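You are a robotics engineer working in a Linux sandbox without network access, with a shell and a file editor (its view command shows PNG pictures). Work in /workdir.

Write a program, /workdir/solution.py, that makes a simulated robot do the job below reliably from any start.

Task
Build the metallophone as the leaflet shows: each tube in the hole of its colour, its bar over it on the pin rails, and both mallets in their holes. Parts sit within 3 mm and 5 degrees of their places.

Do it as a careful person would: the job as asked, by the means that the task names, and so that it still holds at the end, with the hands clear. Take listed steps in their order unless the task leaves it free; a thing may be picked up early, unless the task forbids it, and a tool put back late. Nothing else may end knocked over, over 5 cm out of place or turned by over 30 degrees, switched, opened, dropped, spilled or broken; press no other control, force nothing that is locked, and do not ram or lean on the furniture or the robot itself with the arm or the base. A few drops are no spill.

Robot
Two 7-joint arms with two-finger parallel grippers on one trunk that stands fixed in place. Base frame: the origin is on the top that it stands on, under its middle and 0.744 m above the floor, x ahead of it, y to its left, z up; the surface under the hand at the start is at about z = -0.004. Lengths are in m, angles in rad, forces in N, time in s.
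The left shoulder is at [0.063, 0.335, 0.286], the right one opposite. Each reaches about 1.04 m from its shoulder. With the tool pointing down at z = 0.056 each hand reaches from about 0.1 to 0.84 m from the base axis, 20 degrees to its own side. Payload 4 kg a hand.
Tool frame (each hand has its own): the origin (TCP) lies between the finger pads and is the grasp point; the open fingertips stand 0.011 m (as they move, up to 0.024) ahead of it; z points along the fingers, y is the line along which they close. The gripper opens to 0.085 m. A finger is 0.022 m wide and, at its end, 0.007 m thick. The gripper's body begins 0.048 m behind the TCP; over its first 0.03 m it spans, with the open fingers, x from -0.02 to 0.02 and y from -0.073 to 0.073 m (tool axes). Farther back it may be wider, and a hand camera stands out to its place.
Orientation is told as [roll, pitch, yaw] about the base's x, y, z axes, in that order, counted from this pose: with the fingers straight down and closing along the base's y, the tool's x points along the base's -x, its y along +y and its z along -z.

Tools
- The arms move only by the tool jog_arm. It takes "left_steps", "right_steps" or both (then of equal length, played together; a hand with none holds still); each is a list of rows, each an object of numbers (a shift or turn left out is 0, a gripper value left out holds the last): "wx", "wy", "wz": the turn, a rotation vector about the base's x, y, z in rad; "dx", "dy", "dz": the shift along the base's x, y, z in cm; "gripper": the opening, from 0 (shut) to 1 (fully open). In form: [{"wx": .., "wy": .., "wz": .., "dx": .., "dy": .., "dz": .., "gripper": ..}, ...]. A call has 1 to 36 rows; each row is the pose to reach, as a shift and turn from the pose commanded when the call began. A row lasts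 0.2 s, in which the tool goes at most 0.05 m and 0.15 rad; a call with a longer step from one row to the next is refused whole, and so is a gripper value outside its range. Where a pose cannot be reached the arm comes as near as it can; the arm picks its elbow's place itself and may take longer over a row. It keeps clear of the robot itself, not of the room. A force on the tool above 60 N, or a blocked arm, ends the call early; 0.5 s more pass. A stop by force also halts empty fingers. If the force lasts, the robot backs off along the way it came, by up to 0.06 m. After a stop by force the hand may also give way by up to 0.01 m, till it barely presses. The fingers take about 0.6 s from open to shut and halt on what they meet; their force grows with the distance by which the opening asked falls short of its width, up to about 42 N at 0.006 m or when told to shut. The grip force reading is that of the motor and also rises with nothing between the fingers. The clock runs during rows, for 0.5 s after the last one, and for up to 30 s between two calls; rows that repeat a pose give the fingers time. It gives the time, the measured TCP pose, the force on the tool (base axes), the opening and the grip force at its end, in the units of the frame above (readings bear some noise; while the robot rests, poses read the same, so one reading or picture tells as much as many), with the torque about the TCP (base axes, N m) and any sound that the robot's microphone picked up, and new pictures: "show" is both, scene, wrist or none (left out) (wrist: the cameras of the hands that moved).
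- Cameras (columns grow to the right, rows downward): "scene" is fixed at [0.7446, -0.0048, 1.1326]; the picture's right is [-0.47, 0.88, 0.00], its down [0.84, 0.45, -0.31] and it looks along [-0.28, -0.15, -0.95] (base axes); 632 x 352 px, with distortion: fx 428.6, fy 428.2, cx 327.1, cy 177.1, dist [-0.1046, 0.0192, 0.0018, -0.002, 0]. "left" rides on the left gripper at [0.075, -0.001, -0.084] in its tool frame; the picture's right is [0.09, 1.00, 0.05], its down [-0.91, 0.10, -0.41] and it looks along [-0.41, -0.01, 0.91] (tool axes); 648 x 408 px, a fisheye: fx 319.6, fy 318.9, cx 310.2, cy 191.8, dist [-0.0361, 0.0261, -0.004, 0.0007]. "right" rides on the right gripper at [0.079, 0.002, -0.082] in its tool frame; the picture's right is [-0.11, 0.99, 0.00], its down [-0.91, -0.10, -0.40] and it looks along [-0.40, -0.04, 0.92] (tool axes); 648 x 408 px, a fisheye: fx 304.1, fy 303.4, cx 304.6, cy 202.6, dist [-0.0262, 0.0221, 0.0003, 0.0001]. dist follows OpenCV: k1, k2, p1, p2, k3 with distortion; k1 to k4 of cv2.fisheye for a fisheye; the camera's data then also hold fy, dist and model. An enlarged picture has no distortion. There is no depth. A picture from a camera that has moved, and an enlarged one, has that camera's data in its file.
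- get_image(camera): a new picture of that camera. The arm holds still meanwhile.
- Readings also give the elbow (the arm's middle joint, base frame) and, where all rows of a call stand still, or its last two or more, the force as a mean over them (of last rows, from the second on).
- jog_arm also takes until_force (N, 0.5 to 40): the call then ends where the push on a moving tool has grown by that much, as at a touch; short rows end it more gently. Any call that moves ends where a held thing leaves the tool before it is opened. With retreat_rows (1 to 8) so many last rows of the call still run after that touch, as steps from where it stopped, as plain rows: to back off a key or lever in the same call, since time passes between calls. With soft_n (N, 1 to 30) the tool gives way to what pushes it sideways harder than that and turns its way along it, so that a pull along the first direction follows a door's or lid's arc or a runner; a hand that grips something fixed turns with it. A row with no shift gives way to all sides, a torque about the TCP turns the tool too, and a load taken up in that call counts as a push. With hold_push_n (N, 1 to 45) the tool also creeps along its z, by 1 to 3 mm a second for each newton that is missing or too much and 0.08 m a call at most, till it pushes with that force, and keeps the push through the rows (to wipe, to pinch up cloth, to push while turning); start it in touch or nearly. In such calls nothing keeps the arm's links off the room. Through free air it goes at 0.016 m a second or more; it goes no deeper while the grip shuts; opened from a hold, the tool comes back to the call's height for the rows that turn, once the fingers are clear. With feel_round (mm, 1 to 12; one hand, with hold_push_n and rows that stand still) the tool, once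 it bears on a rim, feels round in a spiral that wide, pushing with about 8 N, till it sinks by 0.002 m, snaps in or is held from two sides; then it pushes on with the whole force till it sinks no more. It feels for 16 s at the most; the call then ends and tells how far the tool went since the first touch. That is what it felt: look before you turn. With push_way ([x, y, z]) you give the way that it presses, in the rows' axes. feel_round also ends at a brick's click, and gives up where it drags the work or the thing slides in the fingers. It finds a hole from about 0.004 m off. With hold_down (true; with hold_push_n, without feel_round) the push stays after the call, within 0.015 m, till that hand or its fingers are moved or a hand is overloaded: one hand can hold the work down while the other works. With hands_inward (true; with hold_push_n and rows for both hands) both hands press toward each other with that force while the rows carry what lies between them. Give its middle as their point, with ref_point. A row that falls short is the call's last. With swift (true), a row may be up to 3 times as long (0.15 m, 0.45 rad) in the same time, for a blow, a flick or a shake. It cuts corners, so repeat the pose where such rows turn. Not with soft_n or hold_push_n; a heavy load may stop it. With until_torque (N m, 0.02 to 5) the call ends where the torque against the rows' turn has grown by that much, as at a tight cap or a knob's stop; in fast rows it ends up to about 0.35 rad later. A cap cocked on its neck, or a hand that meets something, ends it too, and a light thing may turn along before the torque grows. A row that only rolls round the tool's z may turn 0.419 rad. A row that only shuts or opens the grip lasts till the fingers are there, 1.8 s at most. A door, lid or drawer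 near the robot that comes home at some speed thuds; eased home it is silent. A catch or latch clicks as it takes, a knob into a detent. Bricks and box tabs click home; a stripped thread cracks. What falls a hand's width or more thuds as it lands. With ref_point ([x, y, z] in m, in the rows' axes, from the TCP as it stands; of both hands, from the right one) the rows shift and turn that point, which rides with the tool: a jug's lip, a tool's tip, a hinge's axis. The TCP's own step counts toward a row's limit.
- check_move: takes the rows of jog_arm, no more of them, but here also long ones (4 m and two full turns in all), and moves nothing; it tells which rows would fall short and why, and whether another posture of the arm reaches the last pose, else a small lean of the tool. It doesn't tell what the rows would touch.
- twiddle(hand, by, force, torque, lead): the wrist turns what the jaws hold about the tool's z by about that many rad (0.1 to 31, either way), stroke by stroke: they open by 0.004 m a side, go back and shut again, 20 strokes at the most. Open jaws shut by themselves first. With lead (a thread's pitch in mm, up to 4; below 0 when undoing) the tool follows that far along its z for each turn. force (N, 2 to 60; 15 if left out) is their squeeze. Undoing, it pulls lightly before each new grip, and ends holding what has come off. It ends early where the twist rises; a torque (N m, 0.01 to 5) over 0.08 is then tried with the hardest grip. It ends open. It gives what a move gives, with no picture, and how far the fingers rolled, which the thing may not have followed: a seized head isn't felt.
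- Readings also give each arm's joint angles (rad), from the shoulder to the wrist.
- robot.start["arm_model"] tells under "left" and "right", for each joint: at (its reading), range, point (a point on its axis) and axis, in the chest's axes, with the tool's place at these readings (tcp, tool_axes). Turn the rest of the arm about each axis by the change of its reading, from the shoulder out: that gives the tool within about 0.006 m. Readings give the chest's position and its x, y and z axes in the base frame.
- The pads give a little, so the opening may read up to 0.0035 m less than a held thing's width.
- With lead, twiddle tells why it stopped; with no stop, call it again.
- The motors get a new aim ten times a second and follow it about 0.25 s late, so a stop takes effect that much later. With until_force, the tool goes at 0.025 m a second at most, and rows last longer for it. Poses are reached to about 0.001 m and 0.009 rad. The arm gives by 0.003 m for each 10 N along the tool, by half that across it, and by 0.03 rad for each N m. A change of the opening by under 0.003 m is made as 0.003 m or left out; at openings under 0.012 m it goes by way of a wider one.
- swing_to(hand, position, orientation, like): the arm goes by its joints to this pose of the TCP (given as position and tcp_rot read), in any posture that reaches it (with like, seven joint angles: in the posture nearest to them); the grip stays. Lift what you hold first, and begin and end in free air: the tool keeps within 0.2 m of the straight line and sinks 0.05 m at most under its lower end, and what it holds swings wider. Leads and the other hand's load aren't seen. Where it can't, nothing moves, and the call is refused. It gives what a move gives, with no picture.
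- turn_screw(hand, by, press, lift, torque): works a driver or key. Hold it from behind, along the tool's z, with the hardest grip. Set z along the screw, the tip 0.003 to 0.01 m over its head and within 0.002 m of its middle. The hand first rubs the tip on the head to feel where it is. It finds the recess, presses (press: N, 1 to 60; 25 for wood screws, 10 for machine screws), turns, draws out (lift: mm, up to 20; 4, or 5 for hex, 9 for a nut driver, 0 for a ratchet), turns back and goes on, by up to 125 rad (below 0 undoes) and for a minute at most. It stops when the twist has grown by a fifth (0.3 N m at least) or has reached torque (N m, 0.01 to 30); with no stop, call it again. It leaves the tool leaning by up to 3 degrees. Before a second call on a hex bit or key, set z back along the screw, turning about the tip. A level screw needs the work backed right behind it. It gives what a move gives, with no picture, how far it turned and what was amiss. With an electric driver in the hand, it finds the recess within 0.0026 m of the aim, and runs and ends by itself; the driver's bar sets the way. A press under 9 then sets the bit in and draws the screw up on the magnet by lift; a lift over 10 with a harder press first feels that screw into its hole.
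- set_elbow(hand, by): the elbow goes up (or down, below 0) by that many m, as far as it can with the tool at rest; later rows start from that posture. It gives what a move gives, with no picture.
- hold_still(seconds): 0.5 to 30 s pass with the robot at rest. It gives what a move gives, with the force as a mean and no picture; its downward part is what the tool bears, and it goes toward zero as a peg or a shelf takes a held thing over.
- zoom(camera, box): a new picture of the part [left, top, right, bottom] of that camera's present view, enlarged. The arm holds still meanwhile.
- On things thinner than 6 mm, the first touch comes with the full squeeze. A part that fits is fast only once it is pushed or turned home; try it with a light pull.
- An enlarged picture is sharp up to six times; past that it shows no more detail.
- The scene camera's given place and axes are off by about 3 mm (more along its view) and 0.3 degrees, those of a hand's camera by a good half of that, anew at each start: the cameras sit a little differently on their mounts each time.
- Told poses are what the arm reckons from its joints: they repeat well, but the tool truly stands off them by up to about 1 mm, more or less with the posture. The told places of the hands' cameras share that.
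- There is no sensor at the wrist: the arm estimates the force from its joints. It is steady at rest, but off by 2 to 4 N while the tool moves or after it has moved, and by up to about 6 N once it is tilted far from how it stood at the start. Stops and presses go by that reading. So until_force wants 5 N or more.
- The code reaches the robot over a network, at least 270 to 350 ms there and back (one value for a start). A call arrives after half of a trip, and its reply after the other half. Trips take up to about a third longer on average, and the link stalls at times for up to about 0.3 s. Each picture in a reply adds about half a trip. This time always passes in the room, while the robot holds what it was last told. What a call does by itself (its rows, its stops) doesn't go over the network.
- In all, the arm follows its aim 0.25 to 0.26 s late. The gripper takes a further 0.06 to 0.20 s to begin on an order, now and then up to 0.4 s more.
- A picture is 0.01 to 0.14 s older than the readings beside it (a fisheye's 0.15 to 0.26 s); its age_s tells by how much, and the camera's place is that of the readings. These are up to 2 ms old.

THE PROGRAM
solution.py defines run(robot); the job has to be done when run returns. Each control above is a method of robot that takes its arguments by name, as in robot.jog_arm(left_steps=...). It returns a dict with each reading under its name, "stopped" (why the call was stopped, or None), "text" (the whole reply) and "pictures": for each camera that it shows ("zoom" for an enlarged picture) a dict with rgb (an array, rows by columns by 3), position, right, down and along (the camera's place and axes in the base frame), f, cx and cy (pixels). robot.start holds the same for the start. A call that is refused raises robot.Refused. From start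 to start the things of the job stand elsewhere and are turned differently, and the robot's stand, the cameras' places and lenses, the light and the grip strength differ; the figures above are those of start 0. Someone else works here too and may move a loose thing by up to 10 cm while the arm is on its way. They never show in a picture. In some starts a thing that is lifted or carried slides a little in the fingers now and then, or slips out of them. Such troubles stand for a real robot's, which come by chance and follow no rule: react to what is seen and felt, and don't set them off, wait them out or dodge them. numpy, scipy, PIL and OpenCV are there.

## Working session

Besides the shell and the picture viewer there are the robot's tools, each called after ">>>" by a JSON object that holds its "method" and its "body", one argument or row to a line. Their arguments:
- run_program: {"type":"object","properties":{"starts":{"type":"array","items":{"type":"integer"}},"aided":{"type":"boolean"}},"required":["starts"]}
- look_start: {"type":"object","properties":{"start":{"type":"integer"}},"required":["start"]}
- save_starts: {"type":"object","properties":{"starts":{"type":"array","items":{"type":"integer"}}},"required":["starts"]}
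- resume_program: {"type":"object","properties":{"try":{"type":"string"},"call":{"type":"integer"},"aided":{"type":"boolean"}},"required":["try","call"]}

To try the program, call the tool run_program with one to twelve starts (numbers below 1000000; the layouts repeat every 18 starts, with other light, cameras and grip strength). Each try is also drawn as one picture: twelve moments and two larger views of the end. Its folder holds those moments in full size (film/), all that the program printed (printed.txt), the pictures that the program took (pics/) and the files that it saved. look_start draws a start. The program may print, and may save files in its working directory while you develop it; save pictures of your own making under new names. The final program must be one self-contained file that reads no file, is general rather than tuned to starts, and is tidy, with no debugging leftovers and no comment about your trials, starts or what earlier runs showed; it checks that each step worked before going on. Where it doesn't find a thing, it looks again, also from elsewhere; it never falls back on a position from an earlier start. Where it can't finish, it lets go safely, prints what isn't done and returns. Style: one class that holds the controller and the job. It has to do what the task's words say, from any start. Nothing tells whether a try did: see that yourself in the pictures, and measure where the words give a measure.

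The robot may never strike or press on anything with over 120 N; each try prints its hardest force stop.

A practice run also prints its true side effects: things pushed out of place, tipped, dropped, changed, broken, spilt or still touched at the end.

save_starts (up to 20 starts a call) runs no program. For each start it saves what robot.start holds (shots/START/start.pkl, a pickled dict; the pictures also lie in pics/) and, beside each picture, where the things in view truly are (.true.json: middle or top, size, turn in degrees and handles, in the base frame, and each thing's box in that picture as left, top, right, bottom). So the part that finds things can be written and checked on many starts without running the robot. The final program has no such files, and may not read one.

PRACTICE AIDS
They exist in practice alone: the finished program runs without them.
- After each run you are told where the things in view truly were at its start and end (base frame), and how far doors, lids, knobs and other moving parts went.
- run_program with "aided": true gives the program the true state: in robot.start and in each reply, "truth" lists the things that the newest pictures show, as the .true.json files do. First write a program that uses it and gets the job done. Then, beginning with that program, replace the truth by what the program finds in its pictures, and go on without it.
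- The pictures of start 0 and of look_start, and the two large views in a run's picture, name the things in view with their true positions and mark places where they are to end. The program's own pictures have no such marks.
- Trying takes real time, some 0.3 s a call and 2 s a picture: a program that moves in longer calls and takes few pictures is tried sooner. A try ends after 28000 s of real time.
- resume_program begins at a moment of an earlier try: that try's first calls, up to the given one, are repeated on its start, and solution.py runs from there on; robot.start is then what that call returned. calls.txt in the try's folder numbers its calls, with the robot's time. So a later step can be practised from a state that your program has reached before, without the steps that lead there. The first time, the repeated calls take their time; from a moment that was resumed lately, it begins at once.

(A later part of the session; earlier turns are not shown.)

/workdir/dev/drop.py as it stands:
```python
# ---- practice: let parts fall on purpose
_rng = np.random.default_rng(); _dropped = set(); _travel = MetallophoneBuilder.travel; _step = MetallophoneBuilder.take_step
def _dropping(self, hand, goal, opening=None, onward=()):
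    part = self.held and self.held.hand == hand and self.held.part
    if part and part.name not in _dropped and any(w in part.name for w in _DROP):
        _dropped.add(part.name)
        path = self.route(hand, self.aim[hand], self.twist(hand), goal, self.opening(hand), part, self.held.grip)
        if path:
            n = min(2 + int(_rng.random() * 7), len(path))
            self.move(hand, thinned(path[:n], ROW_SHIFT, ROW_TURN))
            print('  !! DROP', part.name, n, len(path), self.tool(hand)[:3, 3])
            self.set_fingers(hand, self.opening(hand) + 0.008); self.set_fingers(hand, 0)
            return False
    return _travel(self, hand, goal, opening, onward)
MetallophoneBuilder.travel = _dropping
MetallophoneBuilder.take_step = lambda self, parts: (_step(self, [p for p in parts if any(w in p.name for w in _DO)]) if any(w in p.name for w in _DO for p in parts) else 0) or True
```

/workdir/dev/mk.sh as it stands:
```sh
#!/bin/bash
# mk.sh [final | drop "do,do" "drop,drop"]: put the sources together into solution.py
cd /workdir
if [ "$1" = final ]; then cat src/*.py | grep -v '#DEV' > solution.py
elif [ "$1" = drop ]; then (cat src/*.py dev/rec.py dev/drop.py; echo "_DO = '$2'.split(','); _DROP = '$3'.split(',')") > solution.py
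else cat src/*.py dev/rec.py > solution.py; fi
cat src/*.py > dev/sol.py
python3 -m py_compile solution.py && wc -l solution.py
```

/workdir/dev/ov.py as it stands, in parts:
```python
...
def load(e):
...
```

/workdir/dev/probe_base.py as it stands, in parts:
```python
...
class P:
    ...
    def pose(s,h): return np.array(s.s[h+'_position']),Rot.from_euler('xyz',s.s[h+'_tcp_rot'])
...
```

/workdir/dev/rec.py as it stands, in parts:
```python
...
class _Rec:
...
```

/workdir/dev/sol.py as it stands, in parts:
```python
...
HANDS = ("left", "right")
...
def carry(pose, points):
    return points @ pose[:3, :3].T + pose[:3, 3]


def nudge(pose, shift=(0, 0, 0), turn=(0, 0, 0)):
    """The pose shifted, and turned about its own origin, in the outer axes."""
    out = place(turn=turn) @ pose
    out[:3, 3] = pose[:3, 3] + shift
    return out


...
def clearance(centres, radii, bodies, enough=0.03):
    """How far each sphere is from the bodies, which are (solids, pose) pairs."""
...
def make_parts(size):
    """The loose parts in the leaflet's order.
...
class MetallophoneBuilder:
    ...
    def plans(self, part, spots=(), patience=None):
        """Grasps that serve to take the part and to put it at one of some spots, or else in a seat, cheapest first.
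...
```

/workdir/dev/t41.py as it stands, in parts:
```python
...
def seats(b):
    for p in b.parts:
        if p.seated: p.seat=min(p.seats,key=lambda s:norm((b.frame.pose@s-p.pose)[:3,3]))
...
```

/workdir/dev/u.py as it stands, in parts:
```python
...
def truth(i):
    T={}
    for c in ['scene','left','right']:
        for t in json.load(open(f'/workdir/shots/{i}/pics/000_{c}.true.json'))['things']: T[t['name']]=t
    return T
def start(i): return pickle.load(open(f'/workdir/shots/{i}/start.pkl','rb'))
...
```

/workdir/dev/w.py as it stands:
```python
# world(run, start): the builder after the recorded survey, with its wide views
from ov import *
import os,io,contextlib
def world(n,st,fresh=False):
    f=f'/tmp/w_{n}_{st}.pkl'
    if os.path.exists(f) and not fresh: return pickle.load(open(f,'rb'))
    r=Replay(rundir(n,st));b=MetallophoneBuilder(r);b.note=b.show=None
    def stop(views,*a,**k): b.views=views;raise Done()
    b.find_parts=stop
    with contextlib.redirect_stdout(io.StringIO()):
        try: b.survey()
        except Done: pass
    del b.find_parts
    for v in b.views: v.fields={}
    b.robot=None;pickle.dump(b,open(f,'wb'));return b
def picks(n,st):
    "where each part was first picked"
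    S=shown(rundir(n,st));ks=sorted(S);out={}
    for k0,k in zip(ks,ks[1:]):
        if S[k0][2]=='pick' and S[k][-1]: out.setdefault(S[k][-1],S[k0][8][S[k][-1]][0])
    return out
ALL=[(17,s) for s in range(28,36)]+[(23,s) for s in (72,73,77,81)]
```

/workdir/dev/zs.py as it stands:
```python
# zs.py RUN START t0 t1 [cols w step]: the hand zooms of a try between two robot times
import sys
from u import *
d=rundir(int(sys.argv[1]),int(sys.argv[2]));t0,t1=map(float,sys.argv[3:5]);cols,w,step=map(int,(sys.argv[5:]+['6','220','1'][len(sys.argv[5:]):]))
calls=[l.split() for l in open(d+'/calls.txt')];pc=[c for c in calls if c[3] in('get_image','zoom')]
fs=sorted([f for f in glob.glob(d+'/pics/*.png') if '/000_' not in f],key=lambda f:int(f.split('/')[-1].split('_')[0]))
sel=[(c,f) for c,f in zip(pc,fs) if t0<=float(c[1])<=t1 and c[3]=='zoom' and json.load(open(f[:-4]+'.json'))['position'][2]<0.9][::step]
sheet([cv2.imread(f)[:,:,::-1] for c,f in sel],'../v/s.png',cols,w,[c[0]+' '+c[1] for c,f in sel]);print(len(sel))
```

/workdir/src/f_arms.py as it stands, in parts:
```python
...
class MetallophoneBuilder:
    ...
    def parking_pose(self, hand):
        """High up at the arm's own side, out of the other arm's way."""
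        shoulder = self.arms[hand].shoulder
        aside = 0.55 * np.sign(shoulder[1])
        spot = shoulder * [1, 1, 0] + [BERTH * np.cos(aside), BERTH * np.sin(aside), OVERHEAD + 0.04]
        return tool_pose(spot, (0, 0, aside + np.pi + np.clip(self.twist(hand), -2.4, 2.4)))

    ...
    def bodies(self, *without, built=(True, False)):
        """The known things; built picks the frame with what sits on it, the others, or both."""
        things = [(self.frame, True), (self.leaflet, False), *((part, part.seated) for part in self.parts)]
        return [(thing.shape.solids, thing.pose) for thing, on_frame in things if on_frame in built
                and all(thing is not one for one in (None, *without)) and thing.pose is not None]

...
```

View /workdir/v/s.png

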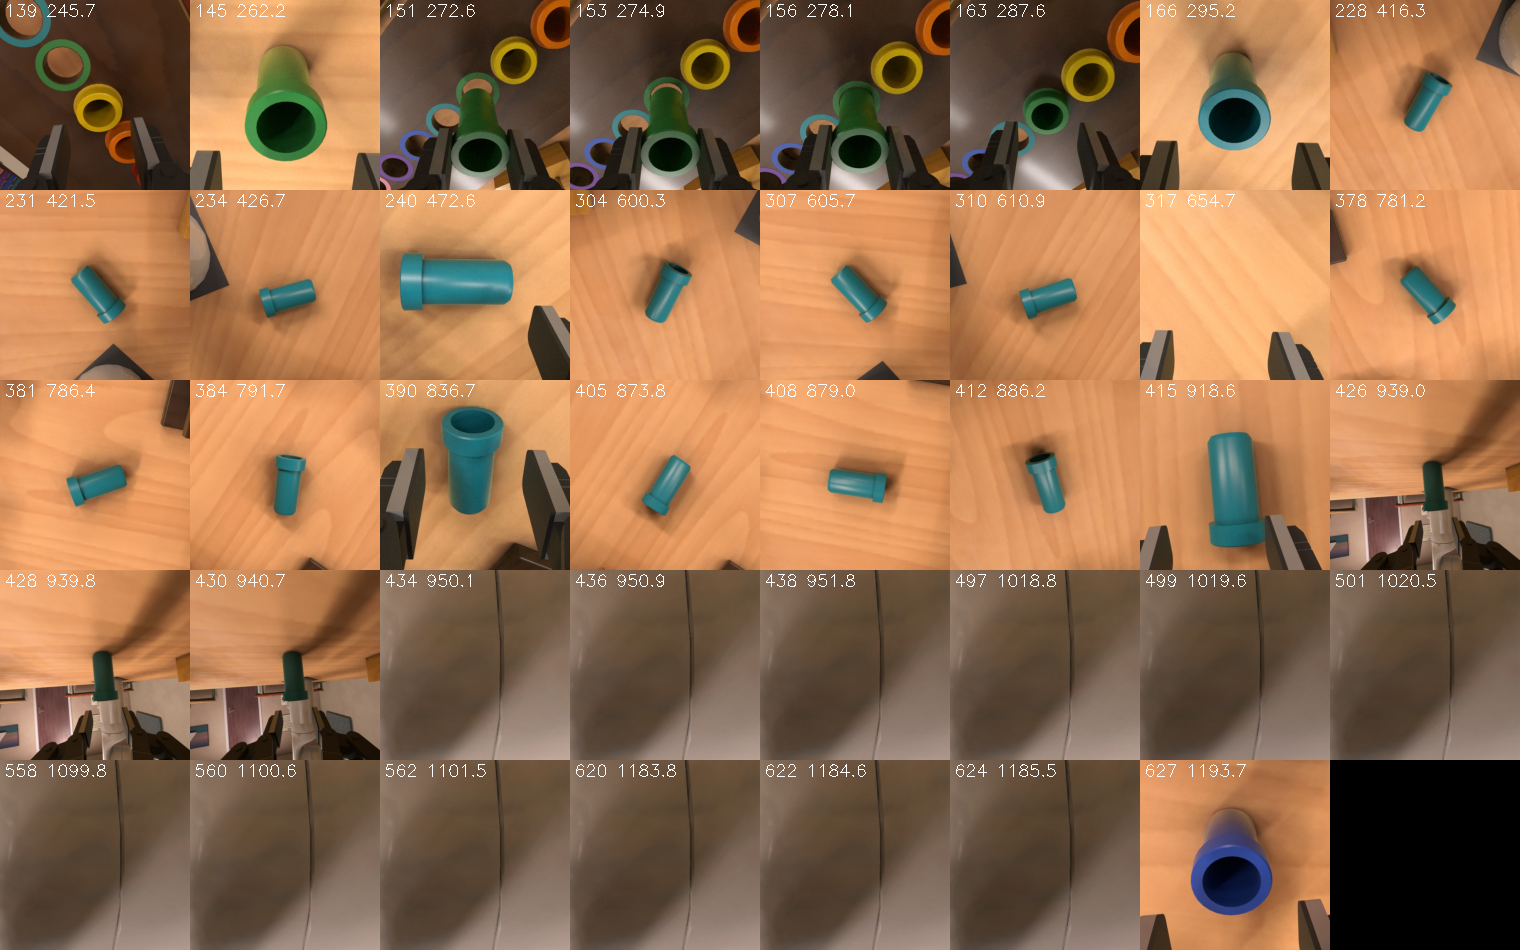

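```bash
cd /workdir && sed -n 412,470p runs/031_start187/calls.txt | awk '{printf "%s:%s:%s  ", $1,$2,$4}'; echo; sed -n 625,640p runs/031_start187/calls.txt | awk '{printf "%s:%s:%s  ", $1,$2,$4}'; echo; tail -25 runs/031_start187/calls.txt | awk '{printf "%s:%s:%s  ", $1,$2,$4}'
cp solution.py final_031.py
cat src/*.py dev/rec.py > solution.py; cat >> solution.py <<'E'
def run(robot):
    rec=_Rec(robot)
    print(list(robot.start))
    def st(r,l): print(l,r['right_position'],r['right_tcp_rot'],r['right_elbow'],r['right_joint angles'],r['text'][:0])
    st(robot.start,'start')
    print(robot.start.get('arm_model',{}).get('right',{}).get('range'))
    for dz in (2,5,10,20,30):
        print(dz,robot.check_move(right_steps=[{'dz':dz*k/5} for k in range(1,6)])['text'][:420])
E
```

```text
412:886.2:zoom  413:910.3:check_move  414:918.3:jog_arm  415:918.6:zoom  416:921.3:jog_arm  417:923.0:jog_arm  418:924.6:jog_arm  419:925.2:check_move  420:929.9:jog_arm  421:931.9:set_elbow  422:935.5:jog_arm  423:936.6:jog_arm  424:938.2:jog_arm  425:938.7:check_move  426:939.0:zoom  427:939.5:check_move  428:939.8:zoom  429:940.4:check_move  430:940.7:zoom  431:949.1:jog_arm  432:949.4:check_move  433:949.8:check_move  434:950.1:zoom  435:950.6:check_move  436:950.9:zoom  437:951.5:check_move  438:951.8:zoom  439:952.7:check_move  440:953.0:get_image  441:953.6:check_move  442:953.9:get_image  443:954.4:check_move  444:954.7:get_image  445:955.3:check_move  446:955.6:get_image  447:956.2:check_move  448:956.5:get_image  449:957.0:check_move  450:957.3:get_image  451:957.8:check_move  452:959.1:jog_arm  453:959.4:check_move  454:963.8:jog_arm  455:964.1:get_image  456:964.6:check_move  457:965.8:jog_arm  458:966.1:check_move  459:968.9:jog_arm  460:969.2:get_image  461:969.7:check_move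  462:970.9:jog_arm  463:971.2:check_move  464:975.0:jog_arm  465:975.2:get_image  466:975.8:check_move  467:977.0:jog_arm  468:977.2:check_move  469:977.5:get_image  470:978.0:check_move  
625:1188.6:check_move  626:1193.4:jog_arm  627:1193.7:zoom  628:1196.5:jog_arm  629:1198.4:jog_arm  630:1200.0:jog_arm  631:1200.4:check_move  632:1204.6:jog_arm  633:1204.9:zoom  634:1206.8:jog_arm  635:1208.0:jog_arm  636:1208.3:zoom  637:1209.9:jog_arm  638:1211.1:jog_arm  639:1211.4:zoom  640:1213.0:jog_arm  
694:1300.9:jog_arm  695:1301.2:zoom  696:1301.7:check_move  697:1306.3:jog_arm  698:1306.6:zoom  699:1308.3:check_move  700:1309.8:jog_arm  701:1310.0:zoom  702:1310.5:check_move  703:1315.1:jog_arm  704:1315.4:zoom  705:1315.9:check_move  706:1320.5:jog_arm  707:1320.8:zoom  708:1322.6:check_move  709:1324.0:jog_arm  710:1324.2:zoom  711:1324.7:check_move  712:1329.1:jog_arm  713:1329.4:zoom  714:1329.9:check_move  715:1334.3:jog_arm  716:1334.6:zoom  717:1336.5:check_move  718:1339.9:jog_arm  
```

>>> {"method": "resume_program", "body": {
  "try": "031_start187",
  "call": 424
}}

```text
start 187: the program ran to its end; ended at 940 s after 5 calls; force stops 0; side effects: the hand isn't clear of wg tube4; picture: runs/032_start187/film.png
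truly, at the start (base frame, m): red resonator tube middle [0.602, -0.373, 0.044], turned 148.0 degrees; red tone bar middle [0.248, 0.107, 0.015], turned -131.0 degrees; orange resonator tube middle [0.665, -0.322, 0.039], turned 140.0 degrees; orange tone bar middle [0.366, 0.225, 0.015], turned -128.0 degrees; yellow resonator tube middle [0.238, 0.0, 0.035], turned 135.0 degrees; yellow tone bar middle [0.793, -0.405, 0.015], turned -110.0 degrees; green resonator tube middle [0.202, -0.16, 0.033], turned 168.0 degrees; green tone bar middle [0.795, -0.347, 0.015], turned 75.0 degrees; teal resonator tube middle [0.161, -0.104, 0.03], turned 160.0 degrees; teal tone bar middle [0.29, 0.143, 0.015], turned 49.0 degrees; blue resonator tube middle [0.183, 0.073, 0.026], turned 166.0 degrees; blue tone bar middle [0.807, -0.291, 0.015], turned -98.0 degrees; purple resonator tube middle [0.714, -0.496, 0.023], turned 123.0 degrees; purple tone bar middle [0.782, -0.459, 0.015], turned 67.0 degrees; pink resonator tube middle [0.68, -0.454, 0.022], turned -170.0 degrees; pink tone bar middle [0.324, 0.186, 0.015], turned -131.0 degrees
truly, at the end (base frame, m): red resonator tube middle [0.581, -0.256, 0.075], turned 149.0 degrees; red tone bar middle [0.248, 0.107, 0.015], turned -131.0 degrees; orange resonator tube middle [0.552, -0.228, 0.079], turned 139.0 degrees; orange tone bar middle [0.366, 0.225, 0.015], turned -128.0 degrees; yellow resonator tube middle [0.523, -0.2, 0.084], turned 74.0 degrees; yellow tone bar middle [0.793, -0.405, 0.015], turned -110.0 degrees; green resonator tube middle [0.495, -0.172, 0.086], turned 121.0 degrees; green tone bar middle [0.795, -0.347, 0.015], turned 75.0 degrees; teal resonator tube middle [0.169, -0.136,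 0.03], turned -75.0 degrees; teal tone bar middle [0.29, 0.143, 0.015], turned 49.0 degrees; blue tone bar middle [0.807, -0.291, 0.015], turned -98.0 degrees; purple resonator tube middle [0.714, -0.496, 0.023], turned 123.0 degrees; purple tone bar middle [0.782, -0.459, 0.015], turned 67.0 degrees; pink resonator tube middle [0.68, -0.454, 0.022], turned -170.0 degrees; pink tone bar middle [0.324, 0.186, 0.015], turned -131.0 degrees; pin rail middle [0.645, -0.065, 0.018], turned 130.0 degrees
['stopped', 'text', 'clock', 'left_position', 'left_tcp_rot', 'left_force', 'left_torque', 'left_gripper_width', 'left_grip_force', 'left_joint angles', 'left_elbow', 'right_position', 'right_tcp_rot', 'right_force', 'right_torque', 'right_gripper_width', 'right_grip_force', 'right_joint angles', 'right_elbow', "right joints allow a turn about the tool's z of", 'chest position', 'chest axes', 'pictures', 'arm_model']
start [0.1772, -0.1207, 0.0882] [0.007, -1.107, -2.14] [0.2061, 0.0039, 0.4961] [1.173, 1.044, 0.236, 1.599, -0.129, 1.634, 0.152] 
[[-3.05433, 3.05433], [-2.19911, 2.19911], [-3.05433, 3.05433], [0.03491, 2.53073], [-3.05433, 3.05433], [-2.04204, 2.04204], [-3.05433, 3.05433]]
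2 every row is in reach
5 every row is in reach
10 every row is in reach
20 every row is in reach
30 right hand would fall short: row 4, 5 (row 4: joint 6 at its end (1 is at the shoulder); short by 0.036 m and 0.0 rad; no clear posture reaches the last pose from here; it does with the tool turned by [0.122, 0.192, -0.471] rad about the base axes)
```

```bash
cd /workdir && cp final_031.py solution.py && cd dev && cat t43.py | head -40; python3 - <<'E'
from u import *
T=truth(4);print({k:(v.get('middle'),v.get('turn')) for k,v in T.items() if 'tube' not in k and 'bar' not in k});print(list(T.values())[0])
E
grep -c 'no longer where' ../runs/0{16,17,18,23,26,27,28,31}_*/printed.txt | awk -F: '{n++; if($2>0)m++} END{print n,m}'; grep -h 'no longer where' ../runs/0{16,17,18,23,26,27,31}_*/printed.txt | sort | uniq -c
```

```text
from w import *
import time
from multiprocessing import Pool
def found(a):
    b=world(*a);T=picks(*a);b.parts=make_parts(b.size);t=time.time()
    with contextlib.redirect_stdout(io.StringIO()): b.find_parts(b.views)
    b.furnish()
    corners = np.vstack([carry(pose, solids[0].points) for solids, pose in b.bodies(b.leaflet)]) * [1, 1, 0]
    b.work_area = [solid(np.vstack([corners - UP, corners + UP]))], np.eye(4)
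    b.views=None;pickle.dump(b,open('/tmp/f_%d_%d.pkl'%a,'wb'))
    S=b.scores;r,c=linear_sum_assignment(-S);free=[j for j in range(S.shape[1]) if j not in c]
    m=[(S[i,j]-S[i,free].max(initial=0),b.parts[i].name,S[i,j]) for i,j in zip(r,c)]
    bad=[p.name for p in b.parts if p.pose is None or(p.name in T and p.kind in('tube','bar') and norm(T[p.name][:3,3]-p.pose[:3,3])>.004)]
    print(a,round(time.time()-t),'bad',bad,'margin %.2f %s %.2f'%min(m),'lowest %.2f'%min(x[2] for x in m),flush=True)
    return b
def plan(a):
    b=pickle.load(open('/tmp/f_%d_%d.pkl'%a,'rb'));out=[];t=time.time()
    for p in b.parts:
        c,g=next(b.plans(p),(None,None))
        if g is None: out.append(p.name+' NONE');p.pose=b.free_seats(p)[0]
        else:
            G=inv(p.pose)@g.tool;roll=np.arcsin(G[2,1]);pit=np.arcsin(G[2,0]);G=grip_on(p,g.tool);h=g.hand
            park=b.parking_pose(h);tw=b.posture(h,g.tool).twist
            if not b.route(h,park,b.posture(h,park).twist,nudge(g.tool,UP*HOVER),g.opening): out.append(p.name+' NOROUTE1')
            if not b.route(h,nudge(g.tool,UP*(.05 if p.kind=='mallet' else .025)),tw,nudge(g.release.tool,UP*(p.shape.entry+.015)),g.width,p,G): out.append(p.name+' NOROUTE2')
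            p.pose=g.release.tool@inv(G)
            if c>1.2: out.append(f'{p.name} {c:.2f} {g.hand[0]} p{pit:.1f} r{roll:.2f} d{g.release.drop*1000:.0f}'+(' FLIP' if p.kind=='bar' and p.pose[:3,0]@b.frame.pose[:3,1]<0 else ''))
        p.seated=True
    print(a,round(time.time()-t),'; '.join(out),flush=True)
def one(a):
    if len(sys.argv)<2: found(a)
    plan(a)
if __name__=='__main__': Pool(2).map(one,ALL,1)
{}
{'name': 'red resonator tube', 'centre': [0.424, -0.472, 0.037], 'size': [0.031, 0.031, 0.087], 'yaw': 101.0, 'tilt': 0, 'foot_top_z': [-0.006, 0.081], 'box': [292, 103, 317, 132]}
62 16
      5 blue bar: the frame is no longer where it was seen
      3 blue tube: it is no longer where it was seen
      4 pink tube: it is no longer where it was seen
     16 purple bar: the frame is no longer where it was seen
      1 purple tube: it is no longer where it was seen
      4 teal tube: it is no longer where it was seen
```

```bash
cd /workdir/dev && ./mk.sh final >/dev/null; ls /tmp/f_*.pkl | wc -l; ls /tmp/f_*.pkl | tr '\n' ' '; cat w.py | head -30; nproc; python3 zs.py 31 184 300 900 7 220 1
```

```text
12
/tmp/f_17_28.pkl /tmp/f_17_29.pkl /tmp/f_17_30.pkl /tmp/f_17_31.pkl /tmp/f_17_32.pkl /tmp/f_17_33.pkl /tmp/f_17_34.pkl /tmp/f_17_35.pkl /tmp/f_23_72.pkl /tmp/f_23_73.pkl /tmp/f_23_77.pkl /tmp/f_23_81.pkl # world(run, start): the builder after the recorded survey, with its wide views
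from ov import *
import os,io,contextlib
def world(n,st,fresh=False):
    f=f'/tmp/w_{n}_{st}.pkl'
    if os.path.exists(f) and not fresh: return pickle.load(open(f,'rb'))
    r=Replay(rundir(n,st));b=MetallophoneBuilder(r);b.note=b.show=None
    def stop(views,*a,**k): b.views=views;raise Done()
    b.find_parts=stop
    with contextlib.redirect_stdout(io.StringIO()):
        try: b.survey()
        except Done: pass
    del b.find_parts
    for v in b.views: v.fields={}
    b.robot=None;pickle.dump(b,open(f,'wb'));return b
def picks(n,st):
    "where each part was first picked"
    S=shown(rundir(n,st));ks=sorted(S);out={}
    for k0,k in zip(ks,ks[1:]):
        if S[k0][2]=='pick' and S[k][-1]: out.setdefault(S[k][-1],S[k0][8][S[k][-1]][0])
    return out
ALL=[(17,s) for s in range(28,36)]+[(23,s) for s in (72,73,77,81)]
2
55
```

View /workdir/runs/031_start184/film.png

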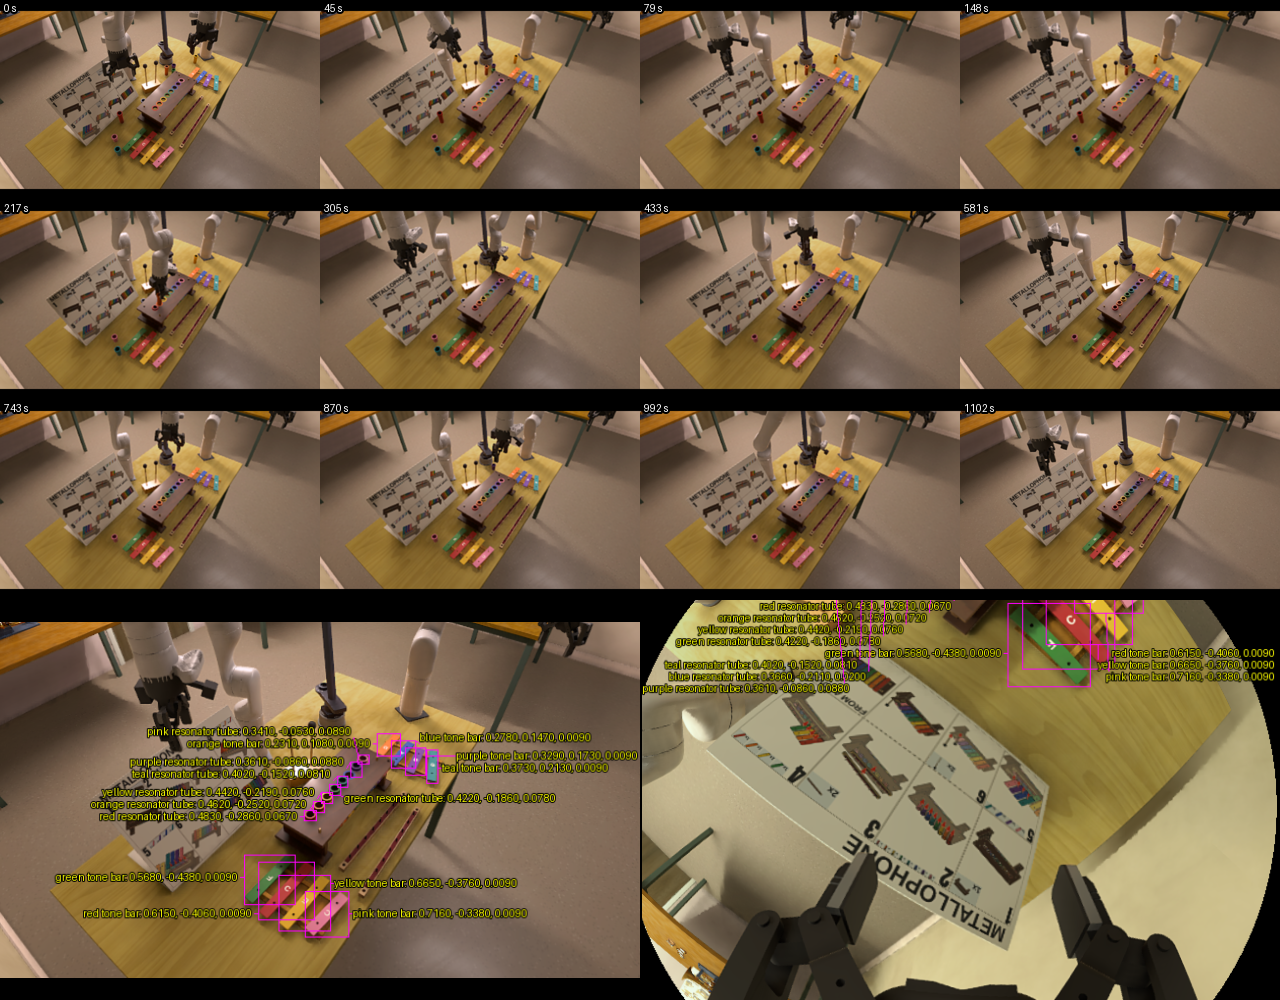

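```bash
cd /workdir/dev && cat > t77.py <<'E'
# random moves of small tubes: how many end under the frame, or where no grasp is planned
from w import *
import time
from multiprocessing import Pool
def fresh(a):
    b=pickle.load(open('/tmp/f_%d_%d.pkl'%a,'rb'))
    for p,q in zip(b.parts,make_parts(b.size)):
        vars(p).update({k:v for k,v in vars(q).items() if k not in('pose','score')})
    b.unreached=[];b.held=None
    for h in HANDS:
        b.aim[h]=b.parking_pose(h)
    return b
def cases(a,n,seed=0):
    rng=np.random.default_rng(a[1]+seed)
    while n:
        b=fresh(a);i=int(rng.integers(4,8));p=b.parts[i]
        for q in b.parts[:i]: q.seat=q.seats[0];q.pose=b.frame.pose@q.seat;q.seated=True
        t=rng.random()*6.283;p.pose=nudge(p.pose,np.array([np.cos(t),np.sin(t),0])*rng.uniform(.05,.1))
        pts=carry(p.pose,np.array([[0,0,z] for z in np.linspace(p.shape.tips[0,2]+.004,0,5)]))
        if clearance(pts,.016,b.bodies(p)+b.furniture+b.ground[1:]).min()<0.003: continue
        n-=1;yield b,p
def one(a):
    out=[]
    for b,p in cases(a,40):
        x,y,_=carry(inv(b.frame.pose),p.pose[:3,3]);d=max(abs(x)-.1853*b.size,abs(y)-.0777*b.size)
        g=next(b.plans(p),None) if d>0 else None
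        out.append((a[1],p.name,round(x*1000),round(y*1000),round(d*1000),g is not None))
    return out
if __name__=='__main__':
    R=sum(Pool(2).map(one,ALL,1),[])
    print(len(R),'under',sum(r[4]<=0 for r in R),'edge',sum(0<r[4]<16 for r in R),'no plan, open',sum(r[4]>=16 and not r[5] for r in R))
    print([r[:5] for r in R if not r[5] or r[4]<16])
E
time timeout 560 python3 t77.py
```

```text
real	9m20.014s
user	0m0.481s
sys	0m0.064s
```

```bash
cd /workdir/dev && pkill -f t77.py; timeout 100 python3 - <<'E'
from t77 import *
t=time.time();b=fresh(ALL[0]);print(time.time()-t)
for b,p in cases(ALL[0],3):
    print(time.time()-t);g=next(b.plans(p),None);print(time.time()-t,g and g[0])
E
```

```text
0.058800697326660156
0.11567854881286621
2.3200161457061768 0.12218961225934255
2.37752628326416
4.7257561683654785 0.1412970220518521
4.9080424308776855
10.19009518623352 0.4378206772471361
```

```bash
cd /workdir/dev && timeout 500 python3 - <<'E'
from t77 import *
R=[]
for a in ALL:
    for b,p in cases(a,120):
        x,y,_=carry(inv(b.frame.pose),p.pose[:3,3]);d=max(abs(x)-.1853*b.size,abs(y)-.0777*b.size)
        R.append((a[1],p.name[:2],round(x*1000),round(y*1000),round(d*1000),bool(d<.022 and next(b.plans(p),None))))
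print(len(R),[sum(r[4]<=k for r in R) for k in(0,16,30)])
print([r for r in R if r[4]<22])
E
```

```text
1440 [0, 6, 68]
[(28, 'pi', 200, -5, 18, True), (28, 'pi', 197, 40, 15, True), (28, 'te', -196, 22, 15, True), (28, 'pi', 201, 54, 20, True), (28, 'te', -201, 19, 19, True), (29, 'pi', -215, 57, 16, True), (29, 'bl', -217, 38, 18, True), (29, 'bl', -219, 28, 20, True), (29, 'te', 216, 63, 17, True), (30, 'pu', -195, 16, 16, True), (30, 'pu', -197, 21, 18, True), (31, 'pu', 193, -17, 18, True), (31, 'pu', 195, 83, 20, True), (33, 'te', 210, 62, 20, True), (34, 'te', -190, 95, 21, True), (35, 'bl', -194, 85, 19, True), (73, 'pu', -202, 72, 16, True), (81, 'pu', 211, -43, 19, True), (81, 'pu', 211, 99, 19, True), (81, 'pu', 208, -69, 16, True)]
```

```bash
cd /workdir && sed -n 234,250p runs/031_start187/calls.txt | awk '{printf "%s:%s:%s  ", $1,$2,$4}'; echo; cd dev; python3 zs.py 31 180 170 800 8 170 1; grep -n zoom ../runs/031_start180/calls.txt | awk '$2>170 && $2<800{printf "%s ",$1}' | sed 's/[0-9]*://g'; echo; python3 - <<'E'
from u import *
import os
for i in range(18):
    T=truth(i);t=[np.array(v['centre'][:2]) for k,v in T.items() if 'tube' in k];b=[np.array(v['centre'][:2]) for k,v in T.items() if 'bar' in k]
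    b=np.array(b);c=(b.max(0)+b.min(0))/2;u=np.linalg.svd(b-b.mean(0))[2][0]
    print(i,len(t),len(b),sorted(int(abs((x-c)@u)*100) for x in t)[:3],end=' | ')
E
```

```text
234:426.7:zoom  235:457.1:check_move  236:461.3:jog_arm  237:464.2:swing_to  238:464.6:check_move  239:472.4:jog_arm  240:472.6:zoom  241:475.3:jog_arm  242:477.2:jog_arm  243:478.8:jog_arm  244:479.2:check_move  245:480.8:jog_arm  246:481.2:check_move  247:488.8:jog_arm  248:490.8:swing_to  249:491.1:check_move  250:494.1:jog_arm  
38
88 91 142 143 144 145 146 147 148 149 150 153 156 159 165 218 219 220 221 222 223 224 225 226 229 232 235 238 252 255 258 261 267 269 272 281 284 290 298 301 304 310 313 319 324 327 333 339 345 349 352 358 365 372 377 380 
0 8 8 [21, 21, 22] | 1 8 8 [15, 23, 25] | 2 8 8 [17, 24, 27] | 3 8 8 [14, 15, 28] | 4 8 8 [11, 21, 22] | 5 8 8 [14, 21, 24] | 6 8 8 [19, 22, 25] | 7 8 8 [18, 24, 24] | 8 8 8 [16, 24, 25] | 9 8 8 [21, 28, 28] | 10 8 8 [19, 21, 23] | 11 8 8 [25, 25, 27] | 12 8 8 [14, 16, 21] | 13 8 8 [21, 23, 23] | 14 8 8 [16, 23, 27] | 15 8 8 [15, 21, 25] | 16 8 8 [19, 20, 26] | 17 8 8 [19, 24, 24] | 
```

View /workdir/v/s.png

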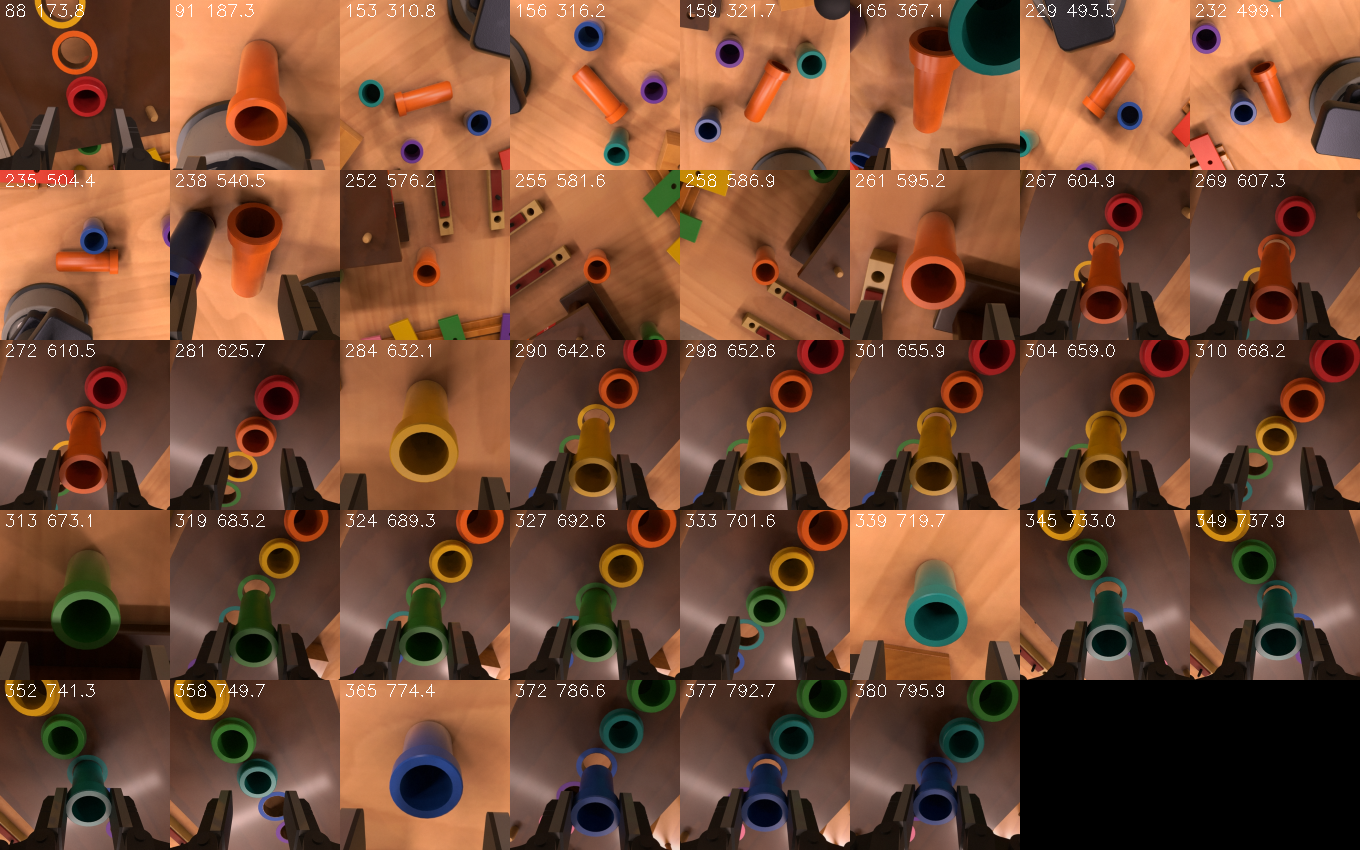

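```bash
cd /workdir && sed -n 88,98p runs/031_start180/calls.txt | awk '{printf "%s:%s:%s  ", $1,$2,$4}'; echo; sed -n 160,176p runs/031_start180/calls.txt | awk '{printf "%s:%s:%s  ", $1,$2,$4}'; echo; sed -n 164,174p runs/031_start187/calls.txt | awk '{printf "%s:%s:%s  ", $1,$2,$4}'
cat > solution.py <<'E'
def run(robot):
    r=robot.start
    print(r['text'][:900])
    h=min(('left','right'),key=lambda h:r[h+'_position'][2])
    robot.get_image(camera=h)
    r=robot.jog_arm(**{h+'_steps':[{'dz':2*k/3} for k in (1,2,3)]},until_force=7)
    print(r['stopped'],r[h+'_gripper_width'],r[h+'_grip_force'])
    robot.get_image(camera=h)
E
```

```text
88:173.8:zoom  89:182.6:check_move  90:187.0:jog_arm  91:187.3:zoom  92:190.2:jog_arm  93:191.6:jog_arm  94:193.2:jog_arm  95:194.5:jog_arm  96:195.1:check_move  97:196.6:jog_arm  98:197.0:check_move  
160:352.2:check_move  161:357.3:jog_arm  162:357.7:check_move  163:365.1:jog_arm  164:366.8:set_elbow  165:367.1:zoom  166:369.9:jog_arm  167:371.2:jog_arm  168:372.8:jog_arm  169:373.9:check_move  170:375.6:jog_arm  171:376.1:check_move  172:382.5:jog_arm  173:384.9:swing_to  174:385.3:check_move  175:388.1:jog_arm  176:388.4:get_image  
164:290.9:check_move  165:294.9:jog_arm  166:295.2:zoom  167:298.0:jog_arm  168:299.9:jog_arm  169:301.5:jog_arm  170:302.0:check_move  171:303.4:jog_arm  172:303.8:check_move  173:310.1:jog_arm  174:310.5:check_move  
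```

>>> {"method": "resume_program", "body": {
  "try": "031_start187",
  "call": 242
}}

```text
start 187: the program ran to its end; ended at 480 s after 3 calls; force stops 0; side effects: wg tube4 is still touched; picture: runs/033_start187/film.png
truly, at the start (base frame, m): red resonator tube middle [0.602, -0.373, 0.044], turned 148.0 degrees; red tone bar middle [0.248, 0.107, 0.015], turned -131.0 degrees; orange resonator tube middle [0.665, -0.322, 0.039], turned 140.0 degrees; orange tone bar middle [0.366, 0.225, 0.015], turned -128.0 degrees; yellow resonator tube middle [0.238, 0.0, 0.035], turned 135.0 degrees; yellow tone bar middle [0.793, -0.405, 0.015], turned -110.0 degrees; green resonator tube middle [0.202, -0.16, 0.033], turned 168.0 degrees; green tone bar middle [0.795, -0.347, 0.015], turned 75.0 degrees; teal resonator tube middle [0.161, -0.104, 0.03], turned 160.0 degrees; teal tone bar middle [0.29, 0.143, 0.015], turned 49.0 degrees; blue resonator tube middle [0.183, 0.073, 0.026], turned 166.0 degrees; blue tone bar middle [0.807, -0.291, 0.015], turned -98.0 degrees; purple resonator tube middle [0.714, -0.496, 0.023], turned 123.0 degrees; purple tone bar middle [0.782, -0.459, 0.015], turned 67.0 degrees; pink resonator tube middle [0.68, -0.454, 0.022], turned -170.0 degrees; pink tone bar middle [0.324, 0.186, 0.015], turned -131.0 degrees
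truly, at the end (base frame, m): red resonator tube middle [0.581, -0.256, 0.075], turned 149.0 degrees; red tone bar middle [0.248, 0.107, 0.015], turned -131.0 degrees; orange resonator tube middle [0.552, -0.228, 0.079], turned 139.0 degrees; orange tone bar middle [0.366, 0.225, 0.015], turned -128.0 degrees; yellow resonator tube middle [0.523, -0.2, 0.084], turned 74.0 degrees; yellow tone bar middle [0.793, -0.405, 0.015], turned -110.0 degrees; green resonator tube middle [0.495, -0.172, 0.086], turned 121.0 degrees; green tone bar middle [0.795, -0.347, 0.015], turned 75.0 degrees; teal resonator tube middle [0.149, -0.222, 0.034], turned 175.0 degrees; teal tone bar middle [0.29, 0.143, 0.015], turned 49.0 degrees; blue resonator tube middle [0.183, 0.073, 0.026], turned 166.0 degrees; blue tone bar middle [0.807, -0.291, 0.015], turned -98.0 degrees; purple resonator tube middle [0.714, -0.496, 0.023], turned 123.0 degrees; purple tone bar middle [0.782, -0.459, 0.015], turned 67.0 degrees; pink resonator tube middle [0.68, -0.454, 0.022], turned -170.0 degrees; pink tone bar middle [0.324, 0.186, 0.015], turned -131.0 degrees
clock: 477.2
left_position: [0.1497, -0.2216, 0.0272]
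left_tcp_rot: [-0.065, 0.002, -0.089]
left_force: [-0.4, -1.1, -1.1]
left_mean force: [-0.38, -0.95, -1.11]
left_torque: [0.16, -0.05, 0.15]
left_gripper_width: 0.0595
left_grip_force: 24.7
left_joint angles: [1.183, 0.904, -0.377, 1.491, 0.405, 0.759, 1.524]
left_elbow: [0.1901, 0.0271, 0.548]
right_position: [0.3921, -0.5337, 0.3996]
right_tcp_rot: [0.003, -0.001, -1.517]
right_force: [0.1, 0.3, 0.4]
right_mean force: [-0.13, 0.42, 0.54]
right_torque: [-0.03, 0.01, -0.09]
right_gripper_width: 0.0853
right_grip_force: 0.0
right_joint angles: [-0.539, 0.178, 0.019, 1.363, -0.003, 1.597, 2.183]
right_elbow: [0.1209, -0.373, 0.6999]
left joints allow a turn about the tool's z of: [1.92, -0.524]
chest position: [0.0002, -0.0, 0.2859]
chest axes: [[1.0, 0.0, 0.0], [0.0, 1.0, 0.0], [0.0, 0.0, 1.0]]
None 0.0595 25.1
```

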